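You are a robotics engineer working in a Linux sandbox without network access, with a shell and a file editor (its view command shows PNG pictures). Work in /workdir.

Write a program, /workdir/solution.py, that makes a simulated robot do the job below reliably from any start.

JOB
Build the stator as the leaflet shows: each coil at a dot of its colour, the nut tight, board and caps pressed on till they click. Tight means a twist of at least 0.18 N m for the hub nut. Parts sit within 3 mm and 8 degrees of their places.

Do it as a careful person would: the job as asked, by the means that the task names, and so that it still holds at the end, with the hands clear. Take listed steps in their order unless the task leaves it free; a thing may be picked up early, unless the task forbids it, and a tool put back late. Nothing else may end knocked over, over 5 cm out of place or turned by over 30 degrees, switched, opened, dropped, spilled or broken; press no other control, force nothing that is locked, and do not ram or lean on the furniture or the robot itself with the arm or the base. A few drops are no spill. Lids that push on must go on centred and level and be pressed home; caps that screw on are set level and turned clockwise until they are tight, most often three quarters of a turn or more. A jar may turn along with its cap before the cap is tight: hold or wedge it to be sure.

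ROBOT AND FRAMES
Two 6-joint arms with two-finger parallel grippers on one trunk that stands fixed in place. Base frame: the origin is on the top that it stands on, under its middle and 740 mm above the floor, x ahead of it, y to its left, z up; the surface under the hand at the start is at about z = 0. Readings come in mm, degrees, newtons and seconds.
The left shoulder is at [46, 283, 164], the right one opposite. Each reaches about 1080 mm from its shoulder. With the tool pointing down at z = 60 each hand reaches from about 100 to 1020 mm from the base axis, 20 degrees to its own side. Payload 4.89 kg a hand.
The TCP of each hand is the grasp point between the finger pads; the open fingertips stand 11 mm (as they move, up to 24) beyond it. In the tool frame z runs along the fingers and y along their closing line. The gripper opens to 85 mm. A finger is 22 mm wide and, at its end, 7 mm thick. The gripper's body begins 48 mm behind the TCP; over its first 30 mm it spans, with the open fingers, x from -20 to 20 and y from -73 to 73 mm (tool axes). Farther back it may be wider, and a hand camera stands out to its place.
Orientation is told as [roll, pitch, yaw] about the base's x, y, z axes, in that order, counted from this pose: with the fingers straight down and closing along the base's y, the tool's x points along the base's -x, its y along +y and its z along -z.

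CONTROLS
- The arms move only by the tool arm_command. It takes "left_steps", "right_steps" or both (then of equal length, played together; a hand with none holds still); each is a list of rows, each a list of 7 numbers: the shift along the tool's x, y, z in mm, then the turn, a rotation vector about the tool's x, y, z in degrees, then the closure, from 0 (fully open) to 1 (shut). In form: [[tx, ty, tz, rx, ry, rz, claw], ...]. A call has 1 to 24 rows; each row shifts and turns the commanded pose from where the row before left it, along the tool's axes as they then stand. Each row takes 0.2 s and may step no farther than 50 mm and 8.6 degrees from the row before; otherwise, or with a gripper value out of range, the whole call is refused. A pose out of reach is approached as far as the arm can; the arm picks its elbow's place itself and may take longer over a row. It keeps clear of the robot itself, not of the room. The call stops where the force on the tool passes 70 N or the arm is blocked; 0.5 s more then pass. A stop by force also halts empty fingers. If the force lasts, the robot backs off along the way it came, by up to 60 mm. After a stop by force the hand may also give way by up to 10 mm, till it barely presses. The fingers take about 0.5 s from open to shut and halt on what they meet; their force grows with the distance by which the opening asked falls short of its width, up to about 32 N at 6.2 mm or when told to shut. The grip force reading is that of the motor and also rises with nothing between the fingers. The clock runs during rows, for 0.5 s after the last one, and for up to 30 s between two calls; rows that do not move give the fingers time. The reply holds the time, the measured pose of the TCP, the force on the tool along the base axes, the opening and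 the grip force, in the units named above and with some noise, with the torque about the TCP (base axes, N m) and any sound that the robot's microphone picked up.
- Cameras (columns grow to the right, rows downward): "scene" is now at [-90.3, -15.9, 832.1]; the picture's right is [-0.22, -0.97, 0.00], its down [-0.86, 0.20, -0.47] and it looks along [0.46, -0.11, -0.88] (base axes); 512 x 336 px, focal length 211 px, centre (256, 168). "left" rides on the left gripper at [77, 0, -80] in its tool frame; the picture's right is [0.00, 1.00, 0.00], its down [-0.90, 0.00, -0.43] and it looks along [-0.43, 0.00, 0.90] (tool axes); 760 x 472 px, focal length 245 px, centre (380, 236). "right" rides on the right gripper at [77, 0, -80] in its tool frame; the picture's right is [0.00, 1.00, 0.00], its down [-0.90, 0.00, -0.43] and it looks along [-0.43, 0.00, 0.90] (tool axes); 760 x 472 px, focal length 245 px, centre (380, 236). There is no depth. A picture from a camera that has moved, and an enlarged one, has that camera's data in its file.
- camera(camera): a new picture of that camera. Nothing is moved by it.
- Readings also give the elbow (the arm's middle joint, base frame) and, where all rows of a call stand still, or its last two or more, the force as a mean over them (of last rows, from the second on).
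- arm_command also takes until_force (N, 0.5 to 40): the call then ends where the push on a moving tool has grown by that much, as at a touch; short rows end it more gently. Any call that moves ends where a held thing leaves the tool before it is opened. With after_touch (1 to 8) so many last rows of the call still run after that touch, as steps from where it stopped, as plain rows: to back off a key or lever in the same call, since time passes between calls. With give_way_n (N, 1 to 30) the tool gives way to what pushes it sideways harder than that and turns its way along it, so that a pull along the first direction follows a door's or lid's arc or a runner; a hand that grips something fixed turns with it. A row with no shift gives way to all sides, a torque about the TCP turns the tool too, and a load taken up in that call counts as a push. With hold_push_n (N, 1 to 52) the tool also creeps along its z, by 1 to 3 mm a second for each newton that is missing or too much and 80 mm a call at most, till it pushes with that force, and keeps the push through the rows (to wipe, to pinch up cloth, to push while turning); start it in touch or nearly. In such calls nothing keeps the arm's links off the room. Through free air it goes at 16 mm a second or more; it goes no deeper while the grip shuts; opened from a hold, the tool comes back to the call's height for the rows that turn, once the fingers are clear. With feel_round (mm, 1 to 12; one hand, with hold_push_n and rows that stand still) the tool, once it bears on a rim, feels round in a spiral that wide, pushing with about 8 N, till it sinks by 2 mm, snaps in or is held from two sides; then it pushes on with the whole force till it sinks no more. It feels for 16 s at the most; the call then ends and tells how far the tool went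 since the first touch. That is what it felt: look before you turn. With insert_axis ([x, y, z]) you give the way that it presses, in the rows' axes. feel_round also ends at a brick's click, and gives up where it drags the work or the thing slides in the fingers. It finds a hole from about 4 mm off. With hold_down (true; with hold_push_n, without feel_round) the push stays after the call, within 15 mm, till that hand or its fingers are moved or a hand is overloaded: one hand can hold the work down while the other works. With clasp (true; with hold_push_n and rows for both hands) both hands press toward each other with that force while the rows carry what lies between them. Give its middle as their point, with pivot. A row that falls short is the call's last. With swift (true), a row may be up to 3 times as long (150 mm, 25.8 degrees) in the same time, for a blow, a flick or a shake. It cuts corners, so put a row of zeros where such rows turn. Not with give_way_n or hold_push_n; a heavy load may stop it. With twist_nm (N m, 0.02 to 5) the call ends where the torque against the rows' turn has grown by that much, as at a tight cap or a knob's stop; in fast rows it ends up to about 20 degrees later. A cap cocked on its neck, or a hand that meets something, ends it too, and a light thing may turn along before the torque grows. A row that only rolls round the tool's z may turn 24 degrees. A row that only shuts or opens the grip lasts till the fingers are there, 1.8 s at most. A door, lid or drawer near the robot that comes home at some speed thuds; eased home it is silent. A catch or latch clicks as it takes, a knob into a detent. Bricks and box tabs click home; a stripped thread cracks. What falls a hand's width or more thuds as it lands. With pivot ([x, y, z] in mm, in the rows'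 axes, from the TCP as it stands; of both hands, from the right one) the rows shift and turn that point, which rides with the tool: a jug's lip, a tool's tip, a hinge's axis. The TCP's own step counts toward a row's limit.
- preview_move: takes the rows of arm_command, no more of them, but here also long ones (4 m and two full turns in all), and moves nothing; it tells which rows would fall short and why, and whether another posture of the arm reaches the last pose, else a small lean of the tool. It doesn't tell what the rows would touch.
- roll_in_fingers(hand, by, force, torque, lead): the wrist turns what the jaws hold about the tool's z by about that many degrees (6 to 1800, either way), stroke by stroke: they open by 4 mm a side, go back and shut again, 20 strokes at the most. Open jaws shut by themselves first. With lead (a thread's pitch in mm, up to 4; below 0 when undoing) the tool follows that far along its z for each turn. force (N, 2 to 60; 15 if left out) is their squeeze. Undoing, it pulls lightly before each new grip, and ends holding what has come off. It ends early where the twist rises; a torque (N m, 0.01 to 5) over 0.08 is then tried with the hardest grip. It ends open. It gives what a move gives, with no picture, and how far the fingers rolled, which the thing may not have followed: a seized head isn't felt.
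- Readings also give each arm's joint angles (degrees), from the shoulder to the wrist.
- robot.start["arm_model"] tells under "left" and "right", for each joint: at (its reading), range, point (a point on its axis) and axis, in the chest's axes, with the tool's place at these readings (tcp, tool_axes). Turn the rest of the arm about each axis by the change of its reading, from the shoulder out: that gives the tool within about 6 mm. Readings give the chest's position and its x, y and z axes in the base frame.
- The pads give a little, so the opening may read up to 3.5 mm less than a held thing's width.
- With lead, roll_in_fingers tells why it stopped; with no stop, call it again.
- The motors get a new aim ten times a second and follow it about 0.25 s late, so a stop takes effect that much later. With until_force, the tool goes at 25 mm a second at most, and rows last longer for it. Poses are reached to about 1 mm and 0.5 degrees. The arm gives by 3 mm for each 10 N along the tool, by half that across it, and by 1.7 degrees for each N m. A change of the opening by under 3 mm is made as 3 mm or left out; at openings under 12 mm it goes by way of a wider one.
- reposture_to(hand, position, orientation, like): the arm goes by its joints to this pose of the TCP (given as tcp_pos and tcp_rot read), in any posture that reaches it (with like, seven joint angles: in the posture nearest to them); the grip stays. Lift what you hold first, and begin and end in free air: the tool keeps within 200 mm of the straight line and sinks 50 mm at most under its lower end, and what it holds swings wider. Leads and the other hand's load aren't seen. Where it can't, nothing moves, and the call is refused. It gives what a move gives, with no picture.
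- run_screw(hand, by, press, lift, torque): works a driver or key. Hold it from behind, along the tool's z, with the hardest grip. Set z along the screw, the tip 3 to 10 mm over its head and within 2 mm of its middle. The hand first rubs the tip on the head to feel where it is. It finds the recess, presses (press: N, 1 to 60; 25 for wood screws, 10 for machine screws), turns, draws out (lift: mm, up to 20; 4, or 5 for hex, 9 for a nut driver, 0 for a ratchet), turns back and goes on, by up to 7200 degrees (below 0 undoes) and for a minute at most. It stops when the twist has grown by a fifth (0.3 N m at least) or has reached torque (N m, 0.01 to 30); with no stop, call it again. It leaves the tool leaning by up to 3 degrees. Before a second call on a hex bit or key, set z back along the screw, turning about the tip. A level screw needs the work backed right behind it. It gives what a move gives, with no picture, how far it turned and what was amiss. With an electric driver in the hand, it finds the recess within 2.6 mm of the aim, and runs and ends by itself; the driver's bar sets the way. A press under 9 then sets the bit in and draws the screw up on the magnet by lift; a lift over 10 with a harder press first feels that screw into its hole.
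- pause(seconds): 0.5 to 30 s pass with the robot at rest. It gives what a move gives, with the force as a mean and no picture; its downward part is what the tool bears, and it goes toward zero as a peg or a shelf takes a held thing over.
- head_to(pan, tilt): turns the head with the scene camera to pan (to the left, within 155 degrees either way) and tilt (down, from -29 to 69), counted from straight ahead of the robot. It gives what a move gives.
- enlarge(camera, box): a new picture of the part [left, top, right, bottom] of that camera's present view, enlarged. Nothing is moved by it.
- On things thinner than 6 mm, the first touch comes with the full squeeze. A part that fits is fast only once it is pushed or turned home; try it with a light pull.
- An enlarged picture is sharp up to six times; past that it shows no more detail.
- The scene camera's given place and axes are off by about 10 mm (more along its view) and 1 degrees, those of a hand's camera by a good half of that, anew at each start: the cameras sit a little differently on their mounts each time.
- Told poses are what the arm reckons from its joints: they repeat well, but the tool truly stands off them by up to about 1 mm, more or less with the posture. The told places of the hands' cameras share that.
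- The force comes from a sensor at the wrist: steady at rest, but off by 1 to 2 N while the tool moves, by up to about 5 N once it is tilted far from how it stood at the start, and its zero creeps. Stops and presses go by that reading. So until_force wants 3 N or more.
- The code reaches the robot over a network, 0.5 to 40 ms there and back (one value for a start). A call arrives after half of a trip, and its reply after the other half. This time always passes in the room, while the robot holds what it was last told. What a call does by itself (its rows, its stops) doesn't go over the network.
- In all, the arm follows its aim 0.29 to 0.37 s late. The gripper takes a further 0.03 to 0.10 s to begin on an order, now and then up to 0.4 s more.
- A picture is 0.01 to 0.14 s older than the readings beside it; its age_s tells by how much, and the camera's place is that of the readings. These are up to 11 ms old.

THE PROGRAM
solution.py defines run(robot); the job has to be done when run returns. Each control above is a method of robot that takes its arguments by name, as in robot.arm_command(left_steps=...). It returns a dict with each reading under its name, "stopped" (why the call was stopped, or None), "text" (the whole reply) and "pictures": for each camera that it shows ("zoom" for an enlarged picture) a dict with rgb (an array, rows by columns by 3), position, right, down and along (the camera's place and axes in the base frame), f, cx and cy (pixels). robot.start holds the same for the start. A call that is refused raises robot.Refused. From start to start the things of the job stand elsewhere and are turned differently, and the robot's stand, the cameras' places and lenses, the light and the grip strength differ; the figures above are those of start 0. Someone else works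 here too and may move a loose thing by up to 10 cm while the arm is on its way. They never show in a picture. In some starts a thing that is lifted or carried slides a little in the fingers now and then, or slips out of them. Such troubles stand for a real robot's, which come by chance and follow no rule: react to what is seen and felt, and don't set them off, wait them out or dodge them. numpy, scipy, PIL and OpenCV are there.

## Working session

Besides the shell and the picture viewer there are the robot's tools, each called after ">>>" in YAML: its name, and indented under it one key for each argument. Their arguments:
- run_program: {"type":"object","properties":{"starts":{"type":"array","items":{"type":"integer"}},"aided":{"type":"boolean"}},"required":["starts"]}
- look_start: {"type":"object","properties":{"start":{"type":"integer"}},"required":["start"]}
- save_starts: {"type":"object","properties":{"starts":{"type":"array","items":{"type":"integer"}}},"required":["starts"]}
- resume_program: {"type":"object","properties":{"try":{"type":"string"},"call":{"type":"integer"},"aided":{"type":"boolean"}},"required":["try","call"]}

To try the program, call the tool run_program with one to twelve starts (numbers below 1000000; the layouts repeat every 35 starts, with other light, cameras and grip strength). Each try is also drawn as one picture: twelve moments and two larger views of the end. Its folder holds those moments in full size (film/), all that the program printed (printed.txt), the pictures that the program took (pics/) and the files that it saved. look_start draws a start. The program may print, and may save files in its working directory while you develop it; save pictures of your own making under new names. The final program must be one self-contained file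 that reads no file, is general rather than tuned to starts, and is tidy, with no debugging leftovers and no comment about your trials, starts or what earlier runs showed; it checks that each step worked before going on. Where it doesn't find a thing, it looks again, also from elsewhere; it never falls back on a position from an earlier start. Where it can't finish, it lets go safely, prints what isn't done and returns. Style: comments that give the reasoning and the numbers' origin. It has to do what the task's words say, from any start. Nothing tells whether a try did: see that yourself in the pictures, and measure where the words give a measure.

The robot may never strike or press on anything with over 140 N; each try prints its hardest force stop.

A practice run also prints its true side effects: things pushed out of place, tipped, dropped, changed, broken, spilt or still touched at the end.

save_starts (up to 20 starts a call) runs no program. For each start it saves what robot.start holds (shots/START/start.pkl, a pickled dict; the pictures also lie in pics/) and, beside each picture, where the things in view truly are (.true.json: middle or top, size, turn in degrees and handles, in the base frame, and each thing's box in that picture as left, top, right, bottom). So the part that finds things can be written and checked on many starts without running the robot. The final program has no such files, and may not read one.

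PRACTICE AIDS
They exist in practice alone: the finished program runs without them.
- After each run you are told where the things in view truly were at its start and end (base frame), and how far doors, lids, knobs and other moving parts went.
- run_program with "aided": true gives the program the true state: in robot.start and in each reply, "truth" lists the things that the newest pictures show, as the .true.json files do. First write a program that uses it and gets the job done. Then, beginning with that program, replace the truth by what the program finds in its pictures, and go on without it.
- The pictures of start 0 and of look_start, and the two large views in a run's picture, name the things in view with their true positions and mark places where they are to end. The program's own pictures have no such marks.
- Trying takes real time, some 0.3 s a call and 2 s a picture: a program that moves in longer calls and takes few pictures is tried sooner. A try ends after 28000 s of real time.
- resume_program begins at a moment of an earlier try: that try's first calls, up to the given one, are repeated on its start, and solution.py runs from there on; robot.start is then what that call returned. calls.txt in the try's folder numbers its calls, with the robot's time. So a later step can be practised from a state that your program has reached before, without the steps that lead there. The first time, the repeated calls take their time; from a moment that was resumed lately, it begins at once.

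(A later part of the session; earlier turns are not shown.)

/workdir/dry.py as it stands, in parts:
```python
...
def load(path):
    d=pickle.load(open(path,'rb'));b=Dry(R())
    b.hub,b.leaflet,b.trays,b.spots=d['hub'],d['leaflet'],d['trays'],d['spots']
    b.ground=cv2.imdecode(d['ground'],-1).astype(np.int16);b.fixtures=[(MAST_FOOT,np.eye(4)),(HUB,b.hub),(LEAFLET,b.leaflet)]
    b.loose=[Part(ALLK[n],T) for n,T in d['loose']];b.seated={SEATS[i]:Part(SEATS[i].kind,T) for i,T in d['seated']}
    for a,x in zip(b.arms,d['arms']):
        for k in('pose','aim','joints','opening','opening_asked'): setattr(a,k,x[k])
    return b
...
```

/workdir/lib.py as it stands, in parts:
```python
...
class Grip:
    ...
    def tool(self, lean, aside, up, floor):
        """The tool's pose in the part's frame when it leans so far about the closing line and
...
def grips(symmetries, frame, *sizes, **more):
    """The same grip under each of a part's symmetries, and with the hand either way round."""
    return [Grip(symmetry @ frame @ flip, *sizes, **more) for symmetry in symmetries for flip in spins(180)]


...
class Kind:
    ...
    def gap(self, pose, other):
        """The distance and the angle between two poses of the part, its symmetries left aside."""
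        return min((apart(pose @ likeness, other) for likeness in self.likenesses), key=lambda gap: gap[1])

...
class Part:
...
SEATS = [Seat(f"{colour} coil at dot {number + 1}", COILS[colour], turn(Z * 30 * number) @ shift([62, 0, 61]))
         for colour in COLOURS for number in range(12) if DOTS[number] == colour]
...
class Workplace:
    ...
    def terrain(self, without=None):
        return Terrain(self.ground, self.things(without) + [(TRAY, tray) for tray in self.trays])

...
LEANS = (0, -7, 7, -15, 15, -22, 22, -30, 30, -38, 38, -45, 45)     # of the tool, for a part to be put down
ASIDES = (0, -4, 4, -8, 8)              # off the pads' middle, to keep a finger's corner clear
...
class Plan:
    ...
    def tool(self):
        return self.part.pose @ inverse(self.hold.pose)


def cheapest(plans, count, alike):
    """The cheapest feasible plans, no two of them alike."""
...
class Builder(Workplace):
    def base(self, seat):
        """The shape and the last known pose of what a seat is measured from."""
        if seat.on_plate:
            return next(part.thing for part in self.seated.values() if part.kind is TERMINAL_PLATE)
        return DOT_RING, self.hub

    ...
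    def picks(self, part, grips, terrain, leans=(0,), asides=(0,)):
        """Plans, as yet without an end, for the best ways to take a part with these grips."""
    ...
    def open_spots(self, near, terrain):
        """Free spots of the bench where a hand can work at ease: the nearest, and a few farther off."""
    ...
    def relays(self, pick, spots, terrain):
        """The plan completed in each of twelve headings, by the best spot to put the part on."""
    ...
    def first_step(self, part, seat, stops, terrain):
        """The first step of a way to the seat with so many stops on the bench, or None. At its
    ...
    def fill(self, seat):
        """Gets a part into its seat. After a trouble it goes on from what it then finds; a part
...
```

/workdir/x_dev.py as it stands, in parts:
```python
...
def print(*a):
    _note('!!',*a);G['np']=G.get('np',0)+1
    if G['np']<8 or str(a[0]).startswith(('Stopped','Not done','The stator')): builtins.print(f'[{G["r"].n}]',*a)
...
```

```bash
cd /workdir && cat src/80_builder.py
```

```text
# ---------------------------------------------------------------------------------------------
# Choosing grips, and putting the parts in
# ---------------------------------------------------------------------------------------------

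LEANS = (0, -7, 7, -15, 15, -22, 22, -30, 30, -38, 38, -45, 45)     # of the tool, for a part to be put down
ASIDES = (0, -4, 4, -8, 8)              # off the pads' middle, to keep a finger's corner clear
STEEPEST = np.cos(np.radians(56))       # a hand that leans more would meet the bench
HOME = 1.5                              # how far above its seat a part may seem once it is home


@dataclass(eq=False)
class Plan:
    """Which hand takes which part how, and in what pose it then puts it on the bench; with no
    such end it takes the part to its seat."""
    cost: float
    arm: Arm
    part: Part
    hold: Hold
    end: np.ndarray = None

    @property
    def tool(self):
        return self.part.pose @ inverse(self.hold.pose)


def cheapest(plans, count, alike):
    """The cheapest feasible plans, no two of them alike."""
    chosen = []
    for plan in sorted(plans, key=lambda plan: plan.cost):
        if len(chosen) < count and np.isfinite(plan.cost) and not any(alike(plan, other) for other in chosen):
            chosen.append(plan)
    return chosen


class Builder(Workplace):
    def base(self, seat):
        """The shape and the last known pose of what a seat is measured from."""
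        if seat.on_plate:
            return next(part.thing for part in self.seated.values() if part.kind is TERMINAL_PLATE)
        return DOT_RING, self.hub

    def hand_costs(self, arm, poses, terrain, opening):
        costs = terrain.tightness(poses, opening)
        fits = np.isfinite(costs)
        if fits.any():
            costs[fits] += self.effort(arm, poses[fits], self.space(arm, terrain, opening))
        return costs

    def picks(self, part, grips, terrain, leans=(0,), asides=(0,)):
        """Plans, as yet without an end, for the best ways to take a part with these grips."""
        up = part.pose[2, :3]
        floor = (part.kind.shape.corners @ up).min() + 1.8
        holds, flaws = [], []
        for grip, lean in itertools.product(grips, leans):
            axes = part.pose @ grip.frame @ turn(Y * lean)
            for aside in asides if abs(axes[2, 1]) < 0.5 and axes[2, 2] > STEEPEST else ():
                tool, cover = grip.tool(lean, aside, up, floor)
                if cover > 0.2:
                    holds.append(Hold(part.kind, grip, inverse(tool)))
                    flaws.append(2 * (1 - cover) + 8 * abs(axes[2, 1]) + abs(aside) / 16)
        plans = []
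        for arm, gape in itertools.product(self.arms, {hold.grip.gape for hold in holds}):
            chosen = [number for number, hold in enumerate(holds) if hold.grip.gape == gape]
            tools = np.array([part.pose @ inverse(holds[number].pose) for number in chosen])
            plans += [Plan(cost + flaws[number], arm, part, holds[number])
                      for number, cost in zip(chosen, self.hand_costs(arm, tools, terrain, gape))]
        return cheapest(plans, 12, lambda a, b: a.arm is b.arm and a.hold.grip.gape == b.hold.grip.gape
                        and np.abs(a.tool - b.tool)[:3, :3].max() < 0.12)

    def end_costs(self, arm, hold, ends, terrain):
        """What it costs to put a held part in each of these poses."""
        tools = ends @ inverse(hold.pose)
        costs = np.where(-tools[:, 2, 2] > STEEPEST, 0, np.inf)
        fits = np.isfinite(costs)
        if fits.any():
            costs[fits] += self.hand_costs(arm, tools[fits], terrain, hold.grip.release)
        return costs

    def best_seating(self, arm, hold, seat, terrain):
        """The least cost of putting a held part in its seat, and the part's pose there."""
        ends = self.base(seat)[1] @ seat.place @ np.array(seat.kind.likenesses)
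        costs = self.end_costs(arm, hold, ends, terrain)
        if seat.kind is HUB_NUT:        # the wrist needs room for its strokes
            costs += np.nan_to_num(np.abs(backward(arm.side, ends @ inverse(hold.pose))[:, 5])) / 30
        return costs.min(), ends[costs.argmin()]

    def open_spots(self, near, terrain):
        """Free spots of the bench where a hand can work at ease: the nearest, and a few farther off."""
        spots = self.spots[map_values(terrain.widest, self.spots) == 0]
        spots = spots[np.argsort(np.linalg.norm(spots - near, axis=1))]
        spots = np.vstack([spots[:12], spots[12:150:6]])
        tools = np.array([shift(spot + 30 * Z) @ spin @ DOWN for spot in spots for spin in spins(90)])
        rooms = [self.space(arm, terrain).column_clearance(tools.reshape(-1, 4, 4)) for arm in self.arms]
        return spots[(np.max(rooms, axis=0).reshape(-1, 4) > 25).sum(1) >= 3][:20]

    def relays(self, pick, spots, terrain):
        """The plan completed in each of twelve headings, by the best spot to put the part on."""
        if len(spots) == 0:
            return []
        standing = pick.hold.kind.standing(inverse(pick.hold.grip.frame))
        ends = np.array([[shift(spot) @ spin @ standing for spot in spots] for spin in spins(30)])
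        costs = (self.end_costs(pick.arm, pick.hold, ends.reshape(-1, 4, 4), terrain).reshape(12, -1)
                 + np.linalg.norm(spots - pick.part.pose[:3, 3], axis=1) / 150)
        return [replace(pick, cost=pick.cost + row.min(), end=poses[row.argmin()])
                for row, poses in zip(costs, ends)]

    def first_step(self, part, seat, stops, terrain):
        """The first step of a way to the seat with so many stops on the bench, or None. At its
        last stop the part is stood upright; the stops before move or turn it till that is possible."""
        kind = part.kind
        if stops == 0:
            grips = [grip for grip in kind.grips if grip.assembles and (part.pose @ grip.frame)[2, 2] > 0.95]
            plans = self.picks(part, grips, terrain)
            for plan in plans:
                plan.cost += self.best_seating(plan.arm, plan.hold, seat, terrain)[0]
            return next(iter(cheapest(plans, 1, None)), None)
        grips = [grip for grip in kind.grips if grip.rights == (stops == 1)]
        picks = self.picks(part, grips, terrain, LEANS, ASIDES)
        spots = self.open_spots(part.pose[:3, 3], terrain) if picks else []
        plans = cheapest([plan for pick in picks for plan in self.relays(pick, spots, terrain)], 8,
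                         lambda a, b: np.less(kind.gap(a.end, b.end), (100, 40)).all())
        return next((plan for plan in plans
                     if self.first_step(Part(kind, plan.end), seat, stops - 1, terrain)), None)

    def plan(self, parts, seat):
        """The first step of the shortest and easiest way to take one of these parts to the seat."""
        for stops in range(4):
            plans = [self.first_step(part, seat, stops, self.terrain(without=part)) for part in parts]
            if any(plans):
                return min(filter(None, plans), key=lambda plan: plan.cost)
        raise Doubt(f"no hand can take the {seat.kind.name} to its seat", parts[0])

    def above(self, arm, tool, least=0.0):
        """The lowest pose over tool, and at least that far over it, where the hand may travel."""
        space = self.space(arm, self.terrain(), arm.opening if arm.hold else arm.opening_asked, arm.hold)
        return shift(Z * max(space.lifts(tool[None])[0], least)) @ tool

    def look_again(self, arm, part):
        """Corrects a part's pose from just above it; it may have been moved in the meantime."""
        kind, middle = part.kind, apply(part.pose, part.kind.shape.corners).mean(0)
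        view = self.look(arm, middle, 2 * kind.shape.radius + 40).behind(self.things(without=part))
        score, pose = recognise(view, kind, middle, self.floor_at(middle), kind.rests, 14)
        log("look", kind.name, round(score, 2), pose[:3, 3], difference(part.pose, pose), picture=(view, kind.shape, pose))
        if score < 0.25:
            raise Doubt(f"the {kind.name} is not at {middle.round()}", part)
        part.pose = pose

    def approach(self, seat):
        """Takes a hand over a part for this seat, and gives the plan for it."""
        def is_over(plan):
            distance, angle = apart(arm.pose, self.above(arm, plan.tool, 50))
            return plan.arm is arm and plan.hold.grip.gape == arm.opening_asked and max(distance, angle) < 20

        plan = self.plan([part for part in self.loose if part.kind is seat.kind], seat)
        for _ in range(8):
            arm = plan.arm
            arm.opening_asked = plan.hold.grip.gape
            self.go(arm, self.above(arm, plan.tool, 50))
            self.look_again(arm, plan.part)
            while is_over(plan := self.plan([plan.part], seat)):
                over = self.above(arm, plan.tool, 50)
                if arm.would_reach([over] + straight(over, plan.tool, 15)):
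                    return plan
                log("refused", arm.name, plan.tool[:3, 3], plan.tool[:3, 2], self.space(arm, self.terrain(), arm.opening).column_clearance(plan.tool[None]))
                self.setbacks.append((arm, plan.tool))
        raise Doubt(f"the {seat.kind.name} seems to lie differently at each look", plan.part)

    def pick(self, plan):
        arm, grip, place = plan.arm, plan.hold.grip, plan.part.pose[:3, 3]
        arm.settle_on(self.above(arm, plan.tool, 50))
        arm.lower(plan.tool[2, 3], 4)
        if arm.pose[2, 3] > plan.tool[2, 3] + 3:
            raise Lost(f"the fingers were stopped on the way to the {plan.part.kind.name}", place)
        arm.follow([arm.aim] * 2)
        arm.set_opening(grip.width - 7)         # the full squeeze
        log("grip", arm.name, arm.opening, difference(plan.tool, arm.pose), arm.force)
        if not -3.5 < arm.opening - grip.width < 1.5:
            raise Lost(f"the fingers shut to {arm.opening:.0f} mm on the {plan.part.kind.name}", place)
        self.loose.remove(plan.part)
        # The pads centre the part between them; otherwise it stays where it was seen.
        offset = difference(plan.tool, arm.pose)[:3] * [1, 0, 1]
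        arm.hold = Hold(plan.hold.kind, grip, shift(-offset) @ plan.hold.pose)

    def check_hold(self, arm):
        hold = arm.hold
        middle = apply(arm.pose @ hold.pose, hold.kind.shape.corners).mean(0)
        view = arm.look(middle, 2.2 * hold.kind.shape.radius)
        pose, share = see_hold(view, hold, arm.pose)
        log("hold", round(share, 2), pose[:3, 3] - hold.pose[:3, 3], difference(np.eye(4), pose @ inverse(hold.pose))[3:], picture=(view, hold.kind.shape, arm.pose @ pose))
        if share > 0.3:
            hold.pose = pose

    def measure_base(self, arm, seat):
        """The pose of hub or plate as this hand sees it from here. The arm's own error differs from
        posture to posture, and the plate has some play."""
        shape, pose = self.base(seat)
        others = [thing for thing in self.things() if thing[1] is not pose or thing[0] is HUB]
        if arm.hold:
            others.append((arm.hold.kind.shape, arm.pose @ arm.hold.pose))
        view = self.look(arm, apply(pose, shape.corners).mean(0), 110).behind(others)
        pose, share = fit_edges([view], shape, pose, [1.5, 1.5, 0.7, 0.3, 0.3, 2], widest=2.2)
        log("base", round(share, 2), pose[:3, 3], difference(self.base(seat)[1], pose), picture=(view, shape, pose))
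        if share < 0.4:
            raise Trouble(f"the place for the {seat.name} is not in sight")
        return pose

    def withdraw(self, arm):
        """Rises slowly, straight up, till the hand is clear."""
        top = self.above(arm, arm.pose, np.clip(200 - arm.pose[2, 3], 0, 50))
        way = np.array(straight(arm.pose, top, 5))
        reached = np.isfinite(self.space(arm, self.terrain()).clearance(backward(arm.side, way)))
        arm.rise(np.cumprod(reached).mean() * (top - arm.pose)[2, 3], 6)

    def let_go(self, arm):
        opening, arm.hold = arm.hold.grip.release, None
        arm.set_opening(opening)

    def put_down(self, arm, end):
        """Stands the held part on the bench."""
        kind = arm.hold.kind
        self.go(arm, self.above(arm, end @ inverse(arm.hold.pose)))
        self.check_hold(arm)
        tool = end @ inverse(arm.hold.pose)
        arm.settle_on(self.above(arm, tool))
        arm.lower(tool[2, 3] + 6, 4) or arm.lower(tool[2, 3] - 3, 1, force=3)
        log("down", arm.pose[2, 3] - tool[2, 3], arm.force)
        if arm.pose[2, 3] > tool[2, 3] + 4:
            raise Trouble(f"something is in the way at {end[:3, 3].round()}")
        self.let_go(arm)
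        self.loose.append(Part(kind, end))
        self.withdraw(arm)

    def line_up(self, arm, seat):
        """Brings the held part right over its seat. Gives the part's pose in that seat."""
        terrain = self.terrain()
        cost, end = self.best_seating(arm, arm.hold, seat, terrain)
        if not np.isfinite(cost):
            raise Trouble(f"the {seat.name} cannot be put in as it is held")
        place = inverse(self.base(seat)[1]) @ end
        stance = self.above(arm, end @ inverse(arm.hold.pose))
        if seat.kind is TERMINAL_PLATE:         # right under it, the dots would be hidden
            stances = np.array([self.above(arm, stance @ shift(polar(90, angle))) for angle in range(90, 271, 30)])
            stance = stances[(self.hand_costs(arm, stances, terrain, arm.opening) + stances[:, 2, 3] / 20
                              + np.abs(np.linspace(-1, 1, 7))).argmin()]
        self.go(arm, stance)
        self.check_hold(arm)
        end = self.measure_base(arm, seat) @ place
        arm.settle_on(self.above(arm, end @ inverse(arm.hold.pose)))
        return end

    def feel_down(self, arm, seat, z):
        """Lowers the tool toward height z till the part rests on its seat or its catch. Where it
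        lands on a rim instead, the hand feels round for the way in."""
        for _ in range(3):
            arm.lower(z - 3, 2)
            log("touch", arm.pose[2, 3] - z, arm.force, arm.heard)
            if arm.pose[2, 3] < z + seat.catch + HOME:
                return
            reply = arm.follow([arm.aim] * 3, hold_push_n=8, feel_round=3)
            log("felt", arm.pose[2, 3] - z, arm.force)
        raise Trouble(f"the {seat.name} stops {arm.pose[2, 3] - z:.0f} mm above its seat")

    def press(self, arm, seat, z):
        """Pushes harder and harder till it clicks; such fits take up to 45 N."""
        for push in (20, 35, 50):
            if "snap" not in arm.heard:
                arm.push(push)
                log("press", push, arm.pose[2, 3] - z, arm.force, arm.heard)
        if "snap" not in arm.heard:
            raise Trouble(f"the {seat.name} did not click")

    def tighten(self, arm, z):
        """Runs the nut down its thread, about six turns of 2 mm, and tightens it with some margin."""
        for _ in range(5):
            reply = arm.call("roll_in_fingers", hand=arm.name, by=1800, force=25, torque=0.3, lead=2)
            arm.aim, arm.opening_asked = arm.pose, arm.opening
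            log("roll", arm.pose[2, 3] - z, reply["stopped"], reply.get("fingers rolled"), arm.opening)
            if reply["stopped"]:
                break
        if "torque asked" not in str(reply["stopped"]) or arm.pose[2, 3] > z + 4:
            arm.hold = None             # the rolling ends with the fingers open
            raise Lost("the nut has not come tight on the spacer", arm.pose[:3, 3])

    def see_seated(self, view, seat, ends):
        """The part that a picture shows in about one of these poses; None if it is not there."""
        shape, view = seat.kind.shape, view.behind(self.things())
        starts = itertools.product(ends, spins(10, 60) if seat.kind is HUB_NUT else AS_IS,
                                   [polar(0, 0)] + [polar(1.2, angle) for angle in (0, 120, 240)])
        fits = [(*fit_edges([view], shape, shift(aside) @ end @ spin, [1, 1, 1, 1, 1, 4]), end)
                for end, spin, aside in starts]
        pose, share, end = max(fits, key=lambda fit: fit[1])
        log("confirm", round(share, 2), difference(end, pose), picture=(view, shape, pose))
        return Part(seat.kind, pose) if share > 0.45 and apart(end, pose)[0] < 3 else None

    def drive_home(self, arm, seat, end):
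        """Takes the held part from right over its seat into it, lets go and checks by eye."""
        z, arm.heard = (end @ inverse(arm.hold.pose))[2, 3], ""
        self.feel_down(arm, seat, z)
        if seat.kind is HUB_NUT:
            self.tighten(arm, z)
        elif seat.catch:
            self.press(arm, seat, z)
        self.felt_home.add(seat)
        self.let_go(arm)
        self.withdraw(arm)
        shape = seat.kind.shape
        part = self.see_seated(self.look(arm, apply(end, shape.corners).mean(0), 2.4 * shape.radius), seat, [end])
        if part is None:
            raise Lost(f"the {seat.name} is not seen in its seat", end[:3, 3])
        self.seated[seat] = part

    def check_seat(self, seat):
        """A part that went missing near its seat may well be in it, or lie on its catch."""
        home = self.base(seat)[1] @ seat.place
        rises = [0] if seat in self.felt_home else np.arange(0, seat.catch + 1, 2)
        for skip in (0, 5):
            view = self.go_and_look(home[:3, 3], 200, 2.4 * seat.kind.shape.radius + seat.catch, skip=skip)
            part = self.see_seated(view, seat, [shift(Z * rise) @ home for rise in rises])
            if part is None:
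                continue
            if seat in self.felt_home or not seat.catch:
                self.seated[seat] = part
            else:
                self.loose.append(part)
            return
        self.felt_home.discard(seat)

    def back_off(self):
        """Takes the hands clear after a trouble; one that holds no known part opens first."""
        for arm in self.arms:
            if not self.is_parked(arm):
                if arm.hold is None and arm.opening_asked < arm.opening - 2:
                    arm.set_opening(arm.opening + 8)
                self.withdraw(arm)

    def put_aside(self, arm):
        terrain = self.terrain()
        held = Plan(0, arm, Part(arm.hold.kind, arm.pose @ arm.hold.pose), arm.hold)
        plans = cheapest(self.relays(held, self.open_spots(arm.pose[:3, 3], terrain), terrain), 1, None)
        if not plans:
            raise Trouble(f"there is no room to put the {arm.hold.kind.name} down")
        self.put_down(arm, plans[0].end)

    def take(self, seat):
        """Picks up a part for this seat. One that cannot go there yet is put down elsewhere."""
        plan = self.approach(seat)
        try:
            self.pick(plan)
        except Trouble:
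            self.setbacks.append((plan.arm, plan.tool))
            raise
        home = self.base(seat)[1] @ seat.place
        if plan.end is not None:
            self.put_down(plan.arm, plan.end)
        elif apart(home, plan.part.pose)[0] < seat.catch + 3:       # already on its stud or thread
            self.drive_home(plan.arm, seat, shift(Z * (home - plan.part.pose)[2, 3]) @ plan.part.pose)

    def fill(self, seat):
        """Gets a part into its seat. After a trouble it goes on from what it then finds; a part
        that twice will not go in is put down and taken anew."""
        near, tries, troubled = self.hub[:3, 3], 0, False
        for _ in range(24):
            try:
                if troubled:
                    troubled = False
                    self.back_off()
                arm = next((arm for arm in self.arms if arm.hold), None)
                if arm is None and seat.kind in self.missing() and np.hypot(*(near - self.hub[:3, 3])[:2]) < 120:
                    self.check_seat(seat)
                if seat in self.seated:
                    return
                if arm is None:
                    if self.missing():
                        self.search(near)
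                    if not any(part.kind is seat.kind for part in self.loose):
                        raise Trouble(f"the {seat.kind.name} was not found")
                    tries = 0
                    self.take(seat)
                elif tries < 2:
                    tries += 1
                    self.drive_home(arm, seat, self.line_up(arm, seat))
                else:
                    self.put_aside(arm)
            except Trouble as trouble:
                print(trouble)
                log("trouble", fatal=True)
                if "was not found" in str(trouble):
                    break
                troubled = True
                if isinstance(trouble, Lost):
                    near = trouble.place
                    self.forget(near, 120)
        if seat not in self.seated:
            raise Trouble(f"the {seat.name} could not be put in")

    def leave(self):
        """Puts down what is still held and takes both hands well away."""
        steps = [self.back_off] + [functools.partial(self.put_aside, arm) for arm in self.arms if arm.hold]
        for step in steps + [functools.partial(self.park, arm) for arm in self.arms]:
            try:
                step()
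            except Trouble as trouble:
                print(trouble)


def run(robot):
    builder = Builder(robot)
    try:
        builder.set_up()
        builder.survey()
        for seat in SEATS:
            builder.fill(seat)
    except Trouble as trouble:
        print(f"Stopped: {trouble}")
    builder.leave()
    undone = [seat.name for seat in SEATS if seat not in builder.seated]
    print("Not done: " + ", ".join(undone) if undone else "The stator is built.")
```

```bash
cd /workdir && cat dry.py t16.py x_dev.py opts.sh build.sh show.sh ed.py
```

```text
"""planner dry run: perfect arms, no pictures"""
import lib,sys,io,contextlib,collections
from dev import *
ALLK={k.name:k for g in BY_SIZE for k in g}
class R:
    Refused=KeyError
    start=pickle.load(open('shots/0/start.pkl','rb'))
S=collections.Counter()
def follow(a,poses,**o):
    q=backward(a.side,np.array(poses));assert np.isfinite(q).all(),'unreachable row'
    S['rows']+=len(poses);a.pose=a.aim=poses[-1];a.joints=q[-1]
    a.opening=a.hold.grip.width if a.hold else (a.opening_asked if a.opening_asked>=a.opening else a.opening_asked+7*(len(poses)==2 and not o))
    return dict(stopped=None)
Arm.follow=follow;Arm.would_reach=lambda a,p:True
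class Dry(Builder):
    def look_again(s,arm,part): pass
    def check_hold(s,arm): pass
    def measure_base(s,arm,seat): return s.base(seat)[1]
    def drive_home(s,arm,seat,end):
        arm.follow([end@inverse(arm.hold.pose)]);s.let_go(arm);s.withdraw(arm);s.seated[seat]=Part(seat.kind,end)
    def put_down(s,arm,end):
        S['relay '+arm.hold.kind.name.split()[-1]]+=1;kind=arm.hold.kind;tool=end@inverse(arm.hold.pose)
        s.go(arm,s.above(arm,tool));arm.follow([tool]);s.let_go(arm);s.loose.append(Part(kind,end));s.withdraw(arm)
    def pick(s,plan):
        a=plan.arm;a.follow([plan.tool]);a.hold=plan.hold;a.opening=plan.hold.grip.width;a.opening_asked=a.opening-7;s.loose.remove(plan.part)
    def search(s,*a): pass
    def check_seat(s,*a): pass
    def missing(s): return []
def load(path):
    d=pickle.load(open(path,'rb'));b=Dry(R())
    b.hub,b.leaflet,b.trays,b.spots=d['hub'],d['leaflet'],d['trays'],d['spots']
    b.ground=cv2.imdecode(d['ground'],-1).astype(np.int16);b.fixtures=[(MAST_FOOT,np.eye(4)),(HUB,b.hub),(LEAFLET,b.leaflet)]
    b.loose=[Part(ALLK[n],T) for n,T in d['loose']];b.seated={SEATS[i]:Part(SEATS[i].kind,T) for i,T in d['seated']}
    for a,x in zip(b.arms,d['arms']):
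        for k in('pose','aim','joints','opening','opening_asked'): setattr(a,k,x[k])
    return b
def dry(path):
    S.clear();t=time.time();b=load(path);o=io.StringIO();fails=[]
    with contextlib.redirect_stdout(o):
        for seat in SEATS:
            if seat in b.seated: continue
            try: b.fill(seat)
            except Trouble as e:
                fails.append(seat.name);b.seated[seat]=Part(seat.kind,b.base(seat)[1]@seat.place)
                for a in b.arms: a.hold=None
                p=[p for p in b.loose if p.kind is seat.kind]
                if p: b.loose.remove(p[0]);fails.append(p[0].pose[:2,3].round())
        b.leave()
    msgs=collections.Counter(o.getvalue().splitlines())
    return f'{path.split("/")[1][4:]} {time.time()-t:.0f}s {dict(S)} FAIL {fails} {dict(msgs)}'
if __name__=='__main__':
    import multiprocessing as mp
    ps=[p for a in sys.argv[1:] for p in sorted(glob.glob(f'runs/{a}/states/0.pkl'))]
    with mp.Pool(2) as P:
        for l in P.imap(dry,ps): print(l[:600],flush=True)
from dry import *
run,name=sys.argv[1:3]
b=load(f'runs/{run}/states/0.pkl')
for s in SEATS[:16]: b.seated[s]=Part(s.kind,b.base(s)[1]@s.place)
b.loose=[q for q in b.loose if 'cap' in q.kind.name]
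part=[p for p in b.loose if p.kind.name==name][0];seat=[s for s in SEATS if s.kind is part.kind][0];T=b.terrain(without=part);kind=part.kind
print(part.pose[:3,3],part.pose[:3,2],b.leaflet[:2,3])
for stops in (1,2):
    grips=[g for g in kind.grips if g.rights==(stops==1)];picks=b.picks(part,grips,T,LEANS,ASIDES);spots=b.open_spots(part.pose[:3,3],T)
    print(stops,'picks',[(p.arm.name[0],round(p.cost,1),kind.grips.index(p.hold.grip),p.tool[:3,2].round(1)) for p in picks[:6]],'spots',spots[:,:2].round().tolist())
    plans=cheapest([plan for pick in picks for plan in b.relays(pick,spots,T)],8,lambda a,b: np.less(kind.gap(a.end,b.end),(100,40)).all())
    for p in plans: print('  ',round(p.cost,1),p.end[:3,3].round(),p.end[:3,2].round(1),bool(b.first_step(Part(kind,p.end),seat,stops-1,T)))


# ---- development harness ----
import pickle,time,os
np.set_printoptions(suppress=True,precision=2,linewidth=200)
try: exec(open('/workdir/x_opts.py').read())
except FileNotFoundError: pass
ALLK={k.name:k for g in BY_SIZE for k in g}
class Counted:
    def __init__(s,r,n): s._r=r;s.n=n;s.start=r.start;s.Refused=r.Refused;s.clock=0;s.truth=None
    def __getattr__(s,name):
        f=getattr(s._r,name)
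        def g(**k):
            s.n+=1;r=f(**k);s.clock=r.get('clock',s.clock)
            if r.get('truth'): s.truth=r['truth']
            st=r.get('stopped')
            if (st and 'as much as was asked' not in st and 'torque asked' not in st) or (r.get('heard') and 'snap' not in str(r.get('heard'))): _note(f'   [{s.n}] {name} stopped={st} heard={r.get("heard")}')
            if name=='arm_command' and any(w in r['text'] for w in ('short','reach','longer')): _note(f'   [{s.n}] TEXT',r['text'][:300].replace(chr(10),' | '))
            return r
        return g
G={}
import builtins
def _note(*a):
    with open('log.txt','a') as o: builtins.print(*a,file=o)
def print(*a):
    _note('!!',*a);G['np']=G.get('np',0)+1
    if G['np']<8 or str(a[0]).startswith(('Stopped','Not done','The stator')): builtins.print(f'[{G["r"].n}]',*a)
class Abort(Exception): pass
def _overlay(v,shape,T,size=300):
    im=np.clip(v.rgb[:,:,::-1],0,255).astype(np.uint8).copy()
    ch=visible_edges(v,shape,T);u=v.pixels(apply(T,shape.points[ch]))
    c=v.pixels(apply(T,shape.corners));lo=c.min(0);hi=c.max(0);m=(lo+hi)/2;h=(hi-lo).max()*.62;k=size/2/h
    out=cv2.warpAffine(im,np.array([[k,0,size/2-k*m[0]],[0,k,size/2-k*m[1]]]),(size,size),flags=cv2.INTER_AREA)
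    for p in (u-m)*k+size/2: cv2.circle(out,(int(p[0]*16),int(p[1]*16)),10,(255,0,255),-1,cv2.LINE_AA,4)
    return out
def log(*a,picture=None,fatal=False):
    r=G['r'];f=lambda x:f'{x:.2f}' if isinstance(x,float) else str(x)
    _note(f'[{r.n} {r.clock:.0f}s {time.time()-G["t"]:.0f}r]',*map(f,a))
    if picture:
        os.makedirs('fits',exist_ok=True);o=_overlay(*picture);t=f'{r.n} {a[0]} {a[1]} {a[2] if a[0]=="look" else ""}'
        cv2.putText(o,t,(4,14),0,.45,(0,0,0),3);cv2.putText(o,t,(4,14),0,.45,(255,255,255),1);cv2.imwrite(f'fits/{r.n:04d}_{a[0]}.png',o)
        v=picture[0];pickle.dump(dict(rgb=v.rgb.astype(np.float16),told=v.told,camera=v.camera,focal=v.focal,centre=v.centre,level=v.bench_level,unmasked=v.unmasked,pose=picture[2],what=a[:2],
            arms=[(x.pose,x.opening,x.hold and (x.hold.kind.name,x.hold.kind.grips.index(x.hold.grip),x.hold.pose)) for x in G['b'].arms],state=_state(G['b'],False)),open(f'fits/{r.n:04d}_{a[0]}.pkl','wb')) if globals().get('KEEP') else None
    if fatal and globals().get('STOP_ON_TROUBLE'): raise Abort()
def _state(b,full=True):
    d=dict(n=G['r'].n,hub=b.hub,leaflet=b.leaflet,trays=b.trays,spots=b.spots,loose=[(p.kind.name,p.pose) for p in b.loose],seated=[(SEATS.index(s),p.pose) for s,p in b.seated.items()])
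    if full: d.update(ground=cv2.imencode('.png',b.ground.astype(np.uint16))[1],arms=[{k:v for k,v in a.__dict__.items() if k not in('robot','hold')} for a in b.arms])
    return d
def _restore(b,d):
    b.hub,b.leaflet,b.trays,b.spots=d['hub'],d['leaflet'],d['trays'],d['spots']
    b.ground=cv2.imdecode(d['ground'],-1).astype(np.int16);b.fixtures=[(MAST_FOOT,np.eye(4)),(HUB,b.hub),(LEAFLET,b.leaflet)]
    b.loose=[Part(ALLK[n],T) for n,T in d['loose']];b.seated={SEATS[i]:Part(SEATS[i].kind,T) for i,T in d['seated']}
_Builder=Builder;_run=run
class Builder(_Builder):
    def __init__(s,robot):
        G['b']=s
        if G['d']:
            Arm.__init__=lambda a,robot,name:a.__dict__.update(G['d']['arms'][name=='right'],robot=robot,hold=None)
        super().__init__(robot)
        if G['d']:
            _restore(s,G['d'])
            for a in s.arms:
                if np.linalg.norm(a.pose[:3,3]-robot.start[a.name+'_tcp_pos'])>3: print('replay diverged');raise Abort()
    def set_up(s):
        if not G['d']: super().set_up()
    def survey(s):
        if not G['d'] or G.get('begun'): super().survey()
    def fill(s,seat):
        G['begun']=True
        if seat in s.seated or SEATS.index(seat) in globals().get('SKIP',()): return
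        i=SEATS.index(seat);os.makedirs('states',exist_ok=True);pickle.dump(_state(s),open(f'states/{i}.pkl','wb'))
        if i>=globals().get('UNTIL',99): raise Abort()
        log('=== seat',i,seat.name);super().fill(seat)
def run(robot):
    G['d']=pickle.load(open(RESUME,'rb')) if globals().get('RESUME') else None
    G['t']=time.time();G['r']=Counted(robot,G['d']['n'] if G['d'] else 0)
    try: _run(G['r'])
    except Abort: print('aborted')
    log('end')
    if globals().get('HIDE'): robot.head_to(pan=0,tilt=-29)
#!/bin/bash
# opts.sh [run state] [UNTIL] [STOP]
cd /workdir
if [ -n "$1" ] && [ "$1" != - ]; then R="'/workdir/runs/$1/states/$2.pkl'"; python -c "import pickle;print('call',pickle.load(open($R,'rb'))['n'])"; else R=None; fi
echo "KEEP=True;STOP_ON_TROUBLE=${4:-True};RESUME=$R;UNTIL=${3:-99}" > x_opts.py
./build.sh x_dev.py
#!/bin/bash
cd /workdir; cat src/*.py > lib.py; if [ -n "$1" ]; then cat lib.py "$@" > solution.py; else cp lib.py solution.py; fi
show () 
{ 
    awk -v a=$2 -v b=$3 '{ if (match($0,/^ *\[[0-9]+/)) {n=substr($0,RSTART,RLENGTH); gsub(/[^0-9]/,"",n); cur=n+0} if (cur>=a && cur<=b) print substr($0,1,200)}' runs/$1/log.txt
}
def sub(f,a,b):
    f='/workdir/src/'+f;s=open(f).read();assert s.count(a)==1,(f,a,s.count(a));open(f,'w').write(s.replace(a,b))
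def between(f,a,z,b):
    """replace from the start of a up to (not including) z"""
    f='/workdir/src/'+f;s=open(f).read();assert s.count(a)==1,(f,a,s.count(a));i=s.index(a);j=s.index(z,i) if z else len(s);open(f,'w').write(s[:i]+b+s[j:])
```

```bash
cd /workdir && ls runs | tr '\n' ' ' | tail -c 600; cat > t17.py <<'E'
from dry import *
run,name=sys.argv[1:3]
b=load(f'runs/{run}/states/0.pkl')
for s in SEATS[:16]: b.seated[s]=Part(s.kind,b.base(s)[1]@s.place)
b.loose=[q for q in b.loose if 'cap' in q.kind.name]
op=b.plan
def plan(parts,seat):
    p=op(parts,seat)
    print('plan',p.arm.name,round(p.cost,1),p.part.pose[:3,3].round(),p.part.pose[:3,2].round(1),p.hold.kind.grips.index(p.hold.grip),p.tool[:3,2].round(2),None if p.end is None else (p.end[:3,3].round(),p.end[:3,2].round(1)))
    return p
b.plan=plan
b.fill([s for s in SEATS if s.name==name][0])
E
./build.sh; OMP_NUM_THREADS=1 python t17.py 027_start54 'blue cap' 2>&1 | head -40; OMP_NUM_THREADS=1 python dry.py 027_start54
```

```text
002_start1 004_start0 005_start0 006_start0 007_start0 008_start1 009_start0 010_start0 011_start0 012_start0 013_start0 014_start0 015_start0 016_start1 016_start10 016_start14 016_start18 016_start32 016_start34 017_start0 018_start0 019_start0 020_start0 021_start0 022_start1 023_start1 024_start1 024_start2 024_start3 024_start4 025_start40 025_start41 025_start42 025_start43 025_start44 025_start45 025_start46 025_start47 025_start48 025_start49 025_start50 025_start51 026_start0 027_start1 027_start52 027_start53 027_start54 027_start55 027_start67 028_start0 029_start0 plan right 4.4 [ 472. -355.    6.] [1. 0. 0.] 61 [-0.12 -0.   -0.99] (array([ 550., -460.,    7.]), array([ 0.5, -0.9,  0. ]))
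plan right 1.6 [ 472. -355.    6.] [1. 0. 0.] 61 [-0.12 -0.   -0.99] (array([ 550., -460.,    7.]), array([ 0.5, -0.9,  0. ]))
plan right 3.3 [ 550. -460.    7.] [ 0.5 -0.9  0. ] 24 [-0.39  0.68 -0.62] (array([ 550., -460.,   11.]), array([0., 0., 1.]))
plan right 2.3 [ 550. -460.    7.] [ 0.5 -0.9  0. ] 24 [-0.39  0.68 -0.62] (array([ 550., -460.,   11.]), array([0., 0., 1.]))
plan right 3.7 [ 550. -460.   11.] [0. 0. 1.] 2 [ 0.  0. -1.] None
plan right 2.3 [ 550. -460.   11.] [0. 0. 1.] 2 [ 0.  0. -1.] None
start54 11s {'rows': 1763, 'relay coil': 1, 'relay cap': 2} FAIL ['blue cap', 'yellow cap'] {'no hand can take the blue cap to its seat': 1, 'the blue cap was not found': 1, 'the yellow cap was not found': 1}
```

```bash
cd /workdir && cat > t17.py <<'E'
from dry import *
run,name=sys.argv[1:3]
b=load(f'runs/{run}/states/0.pkl')
op=b.plan
def plan(parts,seat):
    p=op(parts,seat)
    if name in seat.name: print('plan',seat.name,p.arm.name,round(p.cost,1),p.part.pose[:3,3].round(),p.part.pose[:3,2].round(1),p.hold.kind.grips.index(p.hold.grip),p.tool[:3,2].round(2),None if p.end is None else (p.end[:3,3].round(),p.end[:3,2].round(1)))
    return p
b.plan=plan
for s in SEATS: b.fill(s)
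E
OMP_NUM_THREADS=1 python t17.py 027_start54 'cap' 2>&1 | head -40
```

```text
no hand can take the blue cap to its seat
the blue cap was not found
Traceback (most recent call last):
  File "/workdir/t17.py", line 10, in <module>
    for s in SEATS: b.fill(s)
                    ~~~~~~^^^
  File "/workdir/lib.py", line 1995, in fill
    raise Trouble(f"the {seat.name} could not be put in")
lib.Trouble: the blue cap could not be put in
```

```bash
cd /workdir && cat > t17.py <<'E'
from dry import *
run,name=sys.argv[1:3]
b=load(f'runs/{run}/states/0.pkl')
for s in SEATS[:16]: b.fill(s)
seat=[s for s in SEATS if s.name==name][0];kind=seat.kind
part=[p for p in b.loose if p.kind is kind][0];T=b.terrain(without=part)
print([(a.joints.round()) for a in b.arms],[(p.kind.name,p.pose[:3,3].round()) for p in b.loose])
for stops in (1,2,3):
    grips=[g for g in kind.grips if g.rights==(stops==1)];picks=b.picks(part,grips,T,LEANS,ASIDES);spots=b.open_spots(part.pose[:3,3],T)
    print(stops,'picks',[(p.arm.name[0],round(p.cost,1),kind.grips.index(p.hold.grip),p.tool[:3,2].round(1)) for p in picks[:6]],'spots',spots[:,:2].round().tolist())
    plans=cheapest([plan for pick in picks for plan in b.relays(pick,spots,T)],8,lambda a,b: np.less(kind.gap(a.end,b.end),(100,40)).all())
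    for p in plans: print('  ',round(p.cost,1),p.end[:3,3].round(),p.end[:3,2].round(1),bool(b.first_step(Part(kind,p.end),seat,stops-1,T)))
E
OMP_NUM_THREADS=1 python t17.py 027_start54 'blue cap' 2>&1 | head -60
```

```text
[array([  48.,   24.,   90.,  113.,   90., -132.]), array([-150.,  -10.,   88.,   78.,   90.,    0.])] [('blue cap', array([ 472., -355.,    6.])), ('yellow cap', array([ 476., -426.,    6.])), ('green cap', array([ 458., -214.,    6.]))]
1 picks [] spots [[550.0, -460.0], [510.0, -500.0], [430.0, -500.0], [590.0, -460.0], [550.0, -500.0], [470.0, -540.0], [590.0, -500.0], [510.0, -540.0], [430.0, -540.0], [630.0, -460.0], [550.0, -540.0], [630.0, -500.0], [590.0, -540.0], [630.0, -540.0], [430.0, -620.0], [590.0, -620.0], [430.0, -660.0], [710.0, -580.0], [310.0, -660.0], [710.0, -620.0]]
2 picks [('l', np.float64(1.0), 60, array([ 0.1,  0. , -1. ])), ('l', np.float64(1.1), 60, array([ 0.,  0., -1.])), ('l', np.float64(1.2), 60, array([ 0.3,  0. , -1. ])), ('l', np.float64(1.2), 60, array([-0.1, -0. , -1. ])), ('l', np.float64(1.3), 78, array([ 0.,  0., -1.])), ('l', np.float64(1.4), 78, array([ 0. , -0.1, -1. ]))] spots [[550.0, -460.0], [510.0, -500.0], [430.0, -500.0], [590.0, -460.0], [550.0, -500.0], [470.0, -540.0], [590.0, -500.0], [510.0, -540.0], [430.0, -540.0], [630.0, -460.0], [550.0, -540.0], [630.0, -500.0], [590.0, -540.0], [630.0, -540.0], [430.0, -620.0], [590.0, -620.0], [430.0, -660.0], [710.0, -580.0], [310.0, -660.0], [710.0, -620.0]]
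3 picks [('l', np.float64(1.0), 60, array([ 0.1,  0. , -1. ])), ('l', np.float64(1.1), 60, array([ 0.,  0., -1.])), ('l', np.float64(1.2), 60, array([ 0.3,  0. , -1. ])), ('l', np.float64(1.2), 60, array([-0.1, -0. , -1. ])), ('l', np.float64(1.3), 78, array([ 0.,  0., -1.])), ('l', np.float64(1.4), 78, array([ 0. , -0.1, -1. ]))] spots [[550.0, -460.0], [510.0, -500.0], [430.0, -500.0], [590.0, -460.0], [550.0, -500.0], [470.0, -540.0], [590.0, -500.0], [510.0, -540.0], [430.0, -540.0], [630.0, -460.0], [550.0, -540.0], [630.0, -500.0], [590.0, -540.0], [630.0, -540.0], [430.0, -620.0], [590.0, -620.0], [430.0, -660.0], [710.0, -580.0], [310.0, -660.0], [710.0, -620.0]]
```

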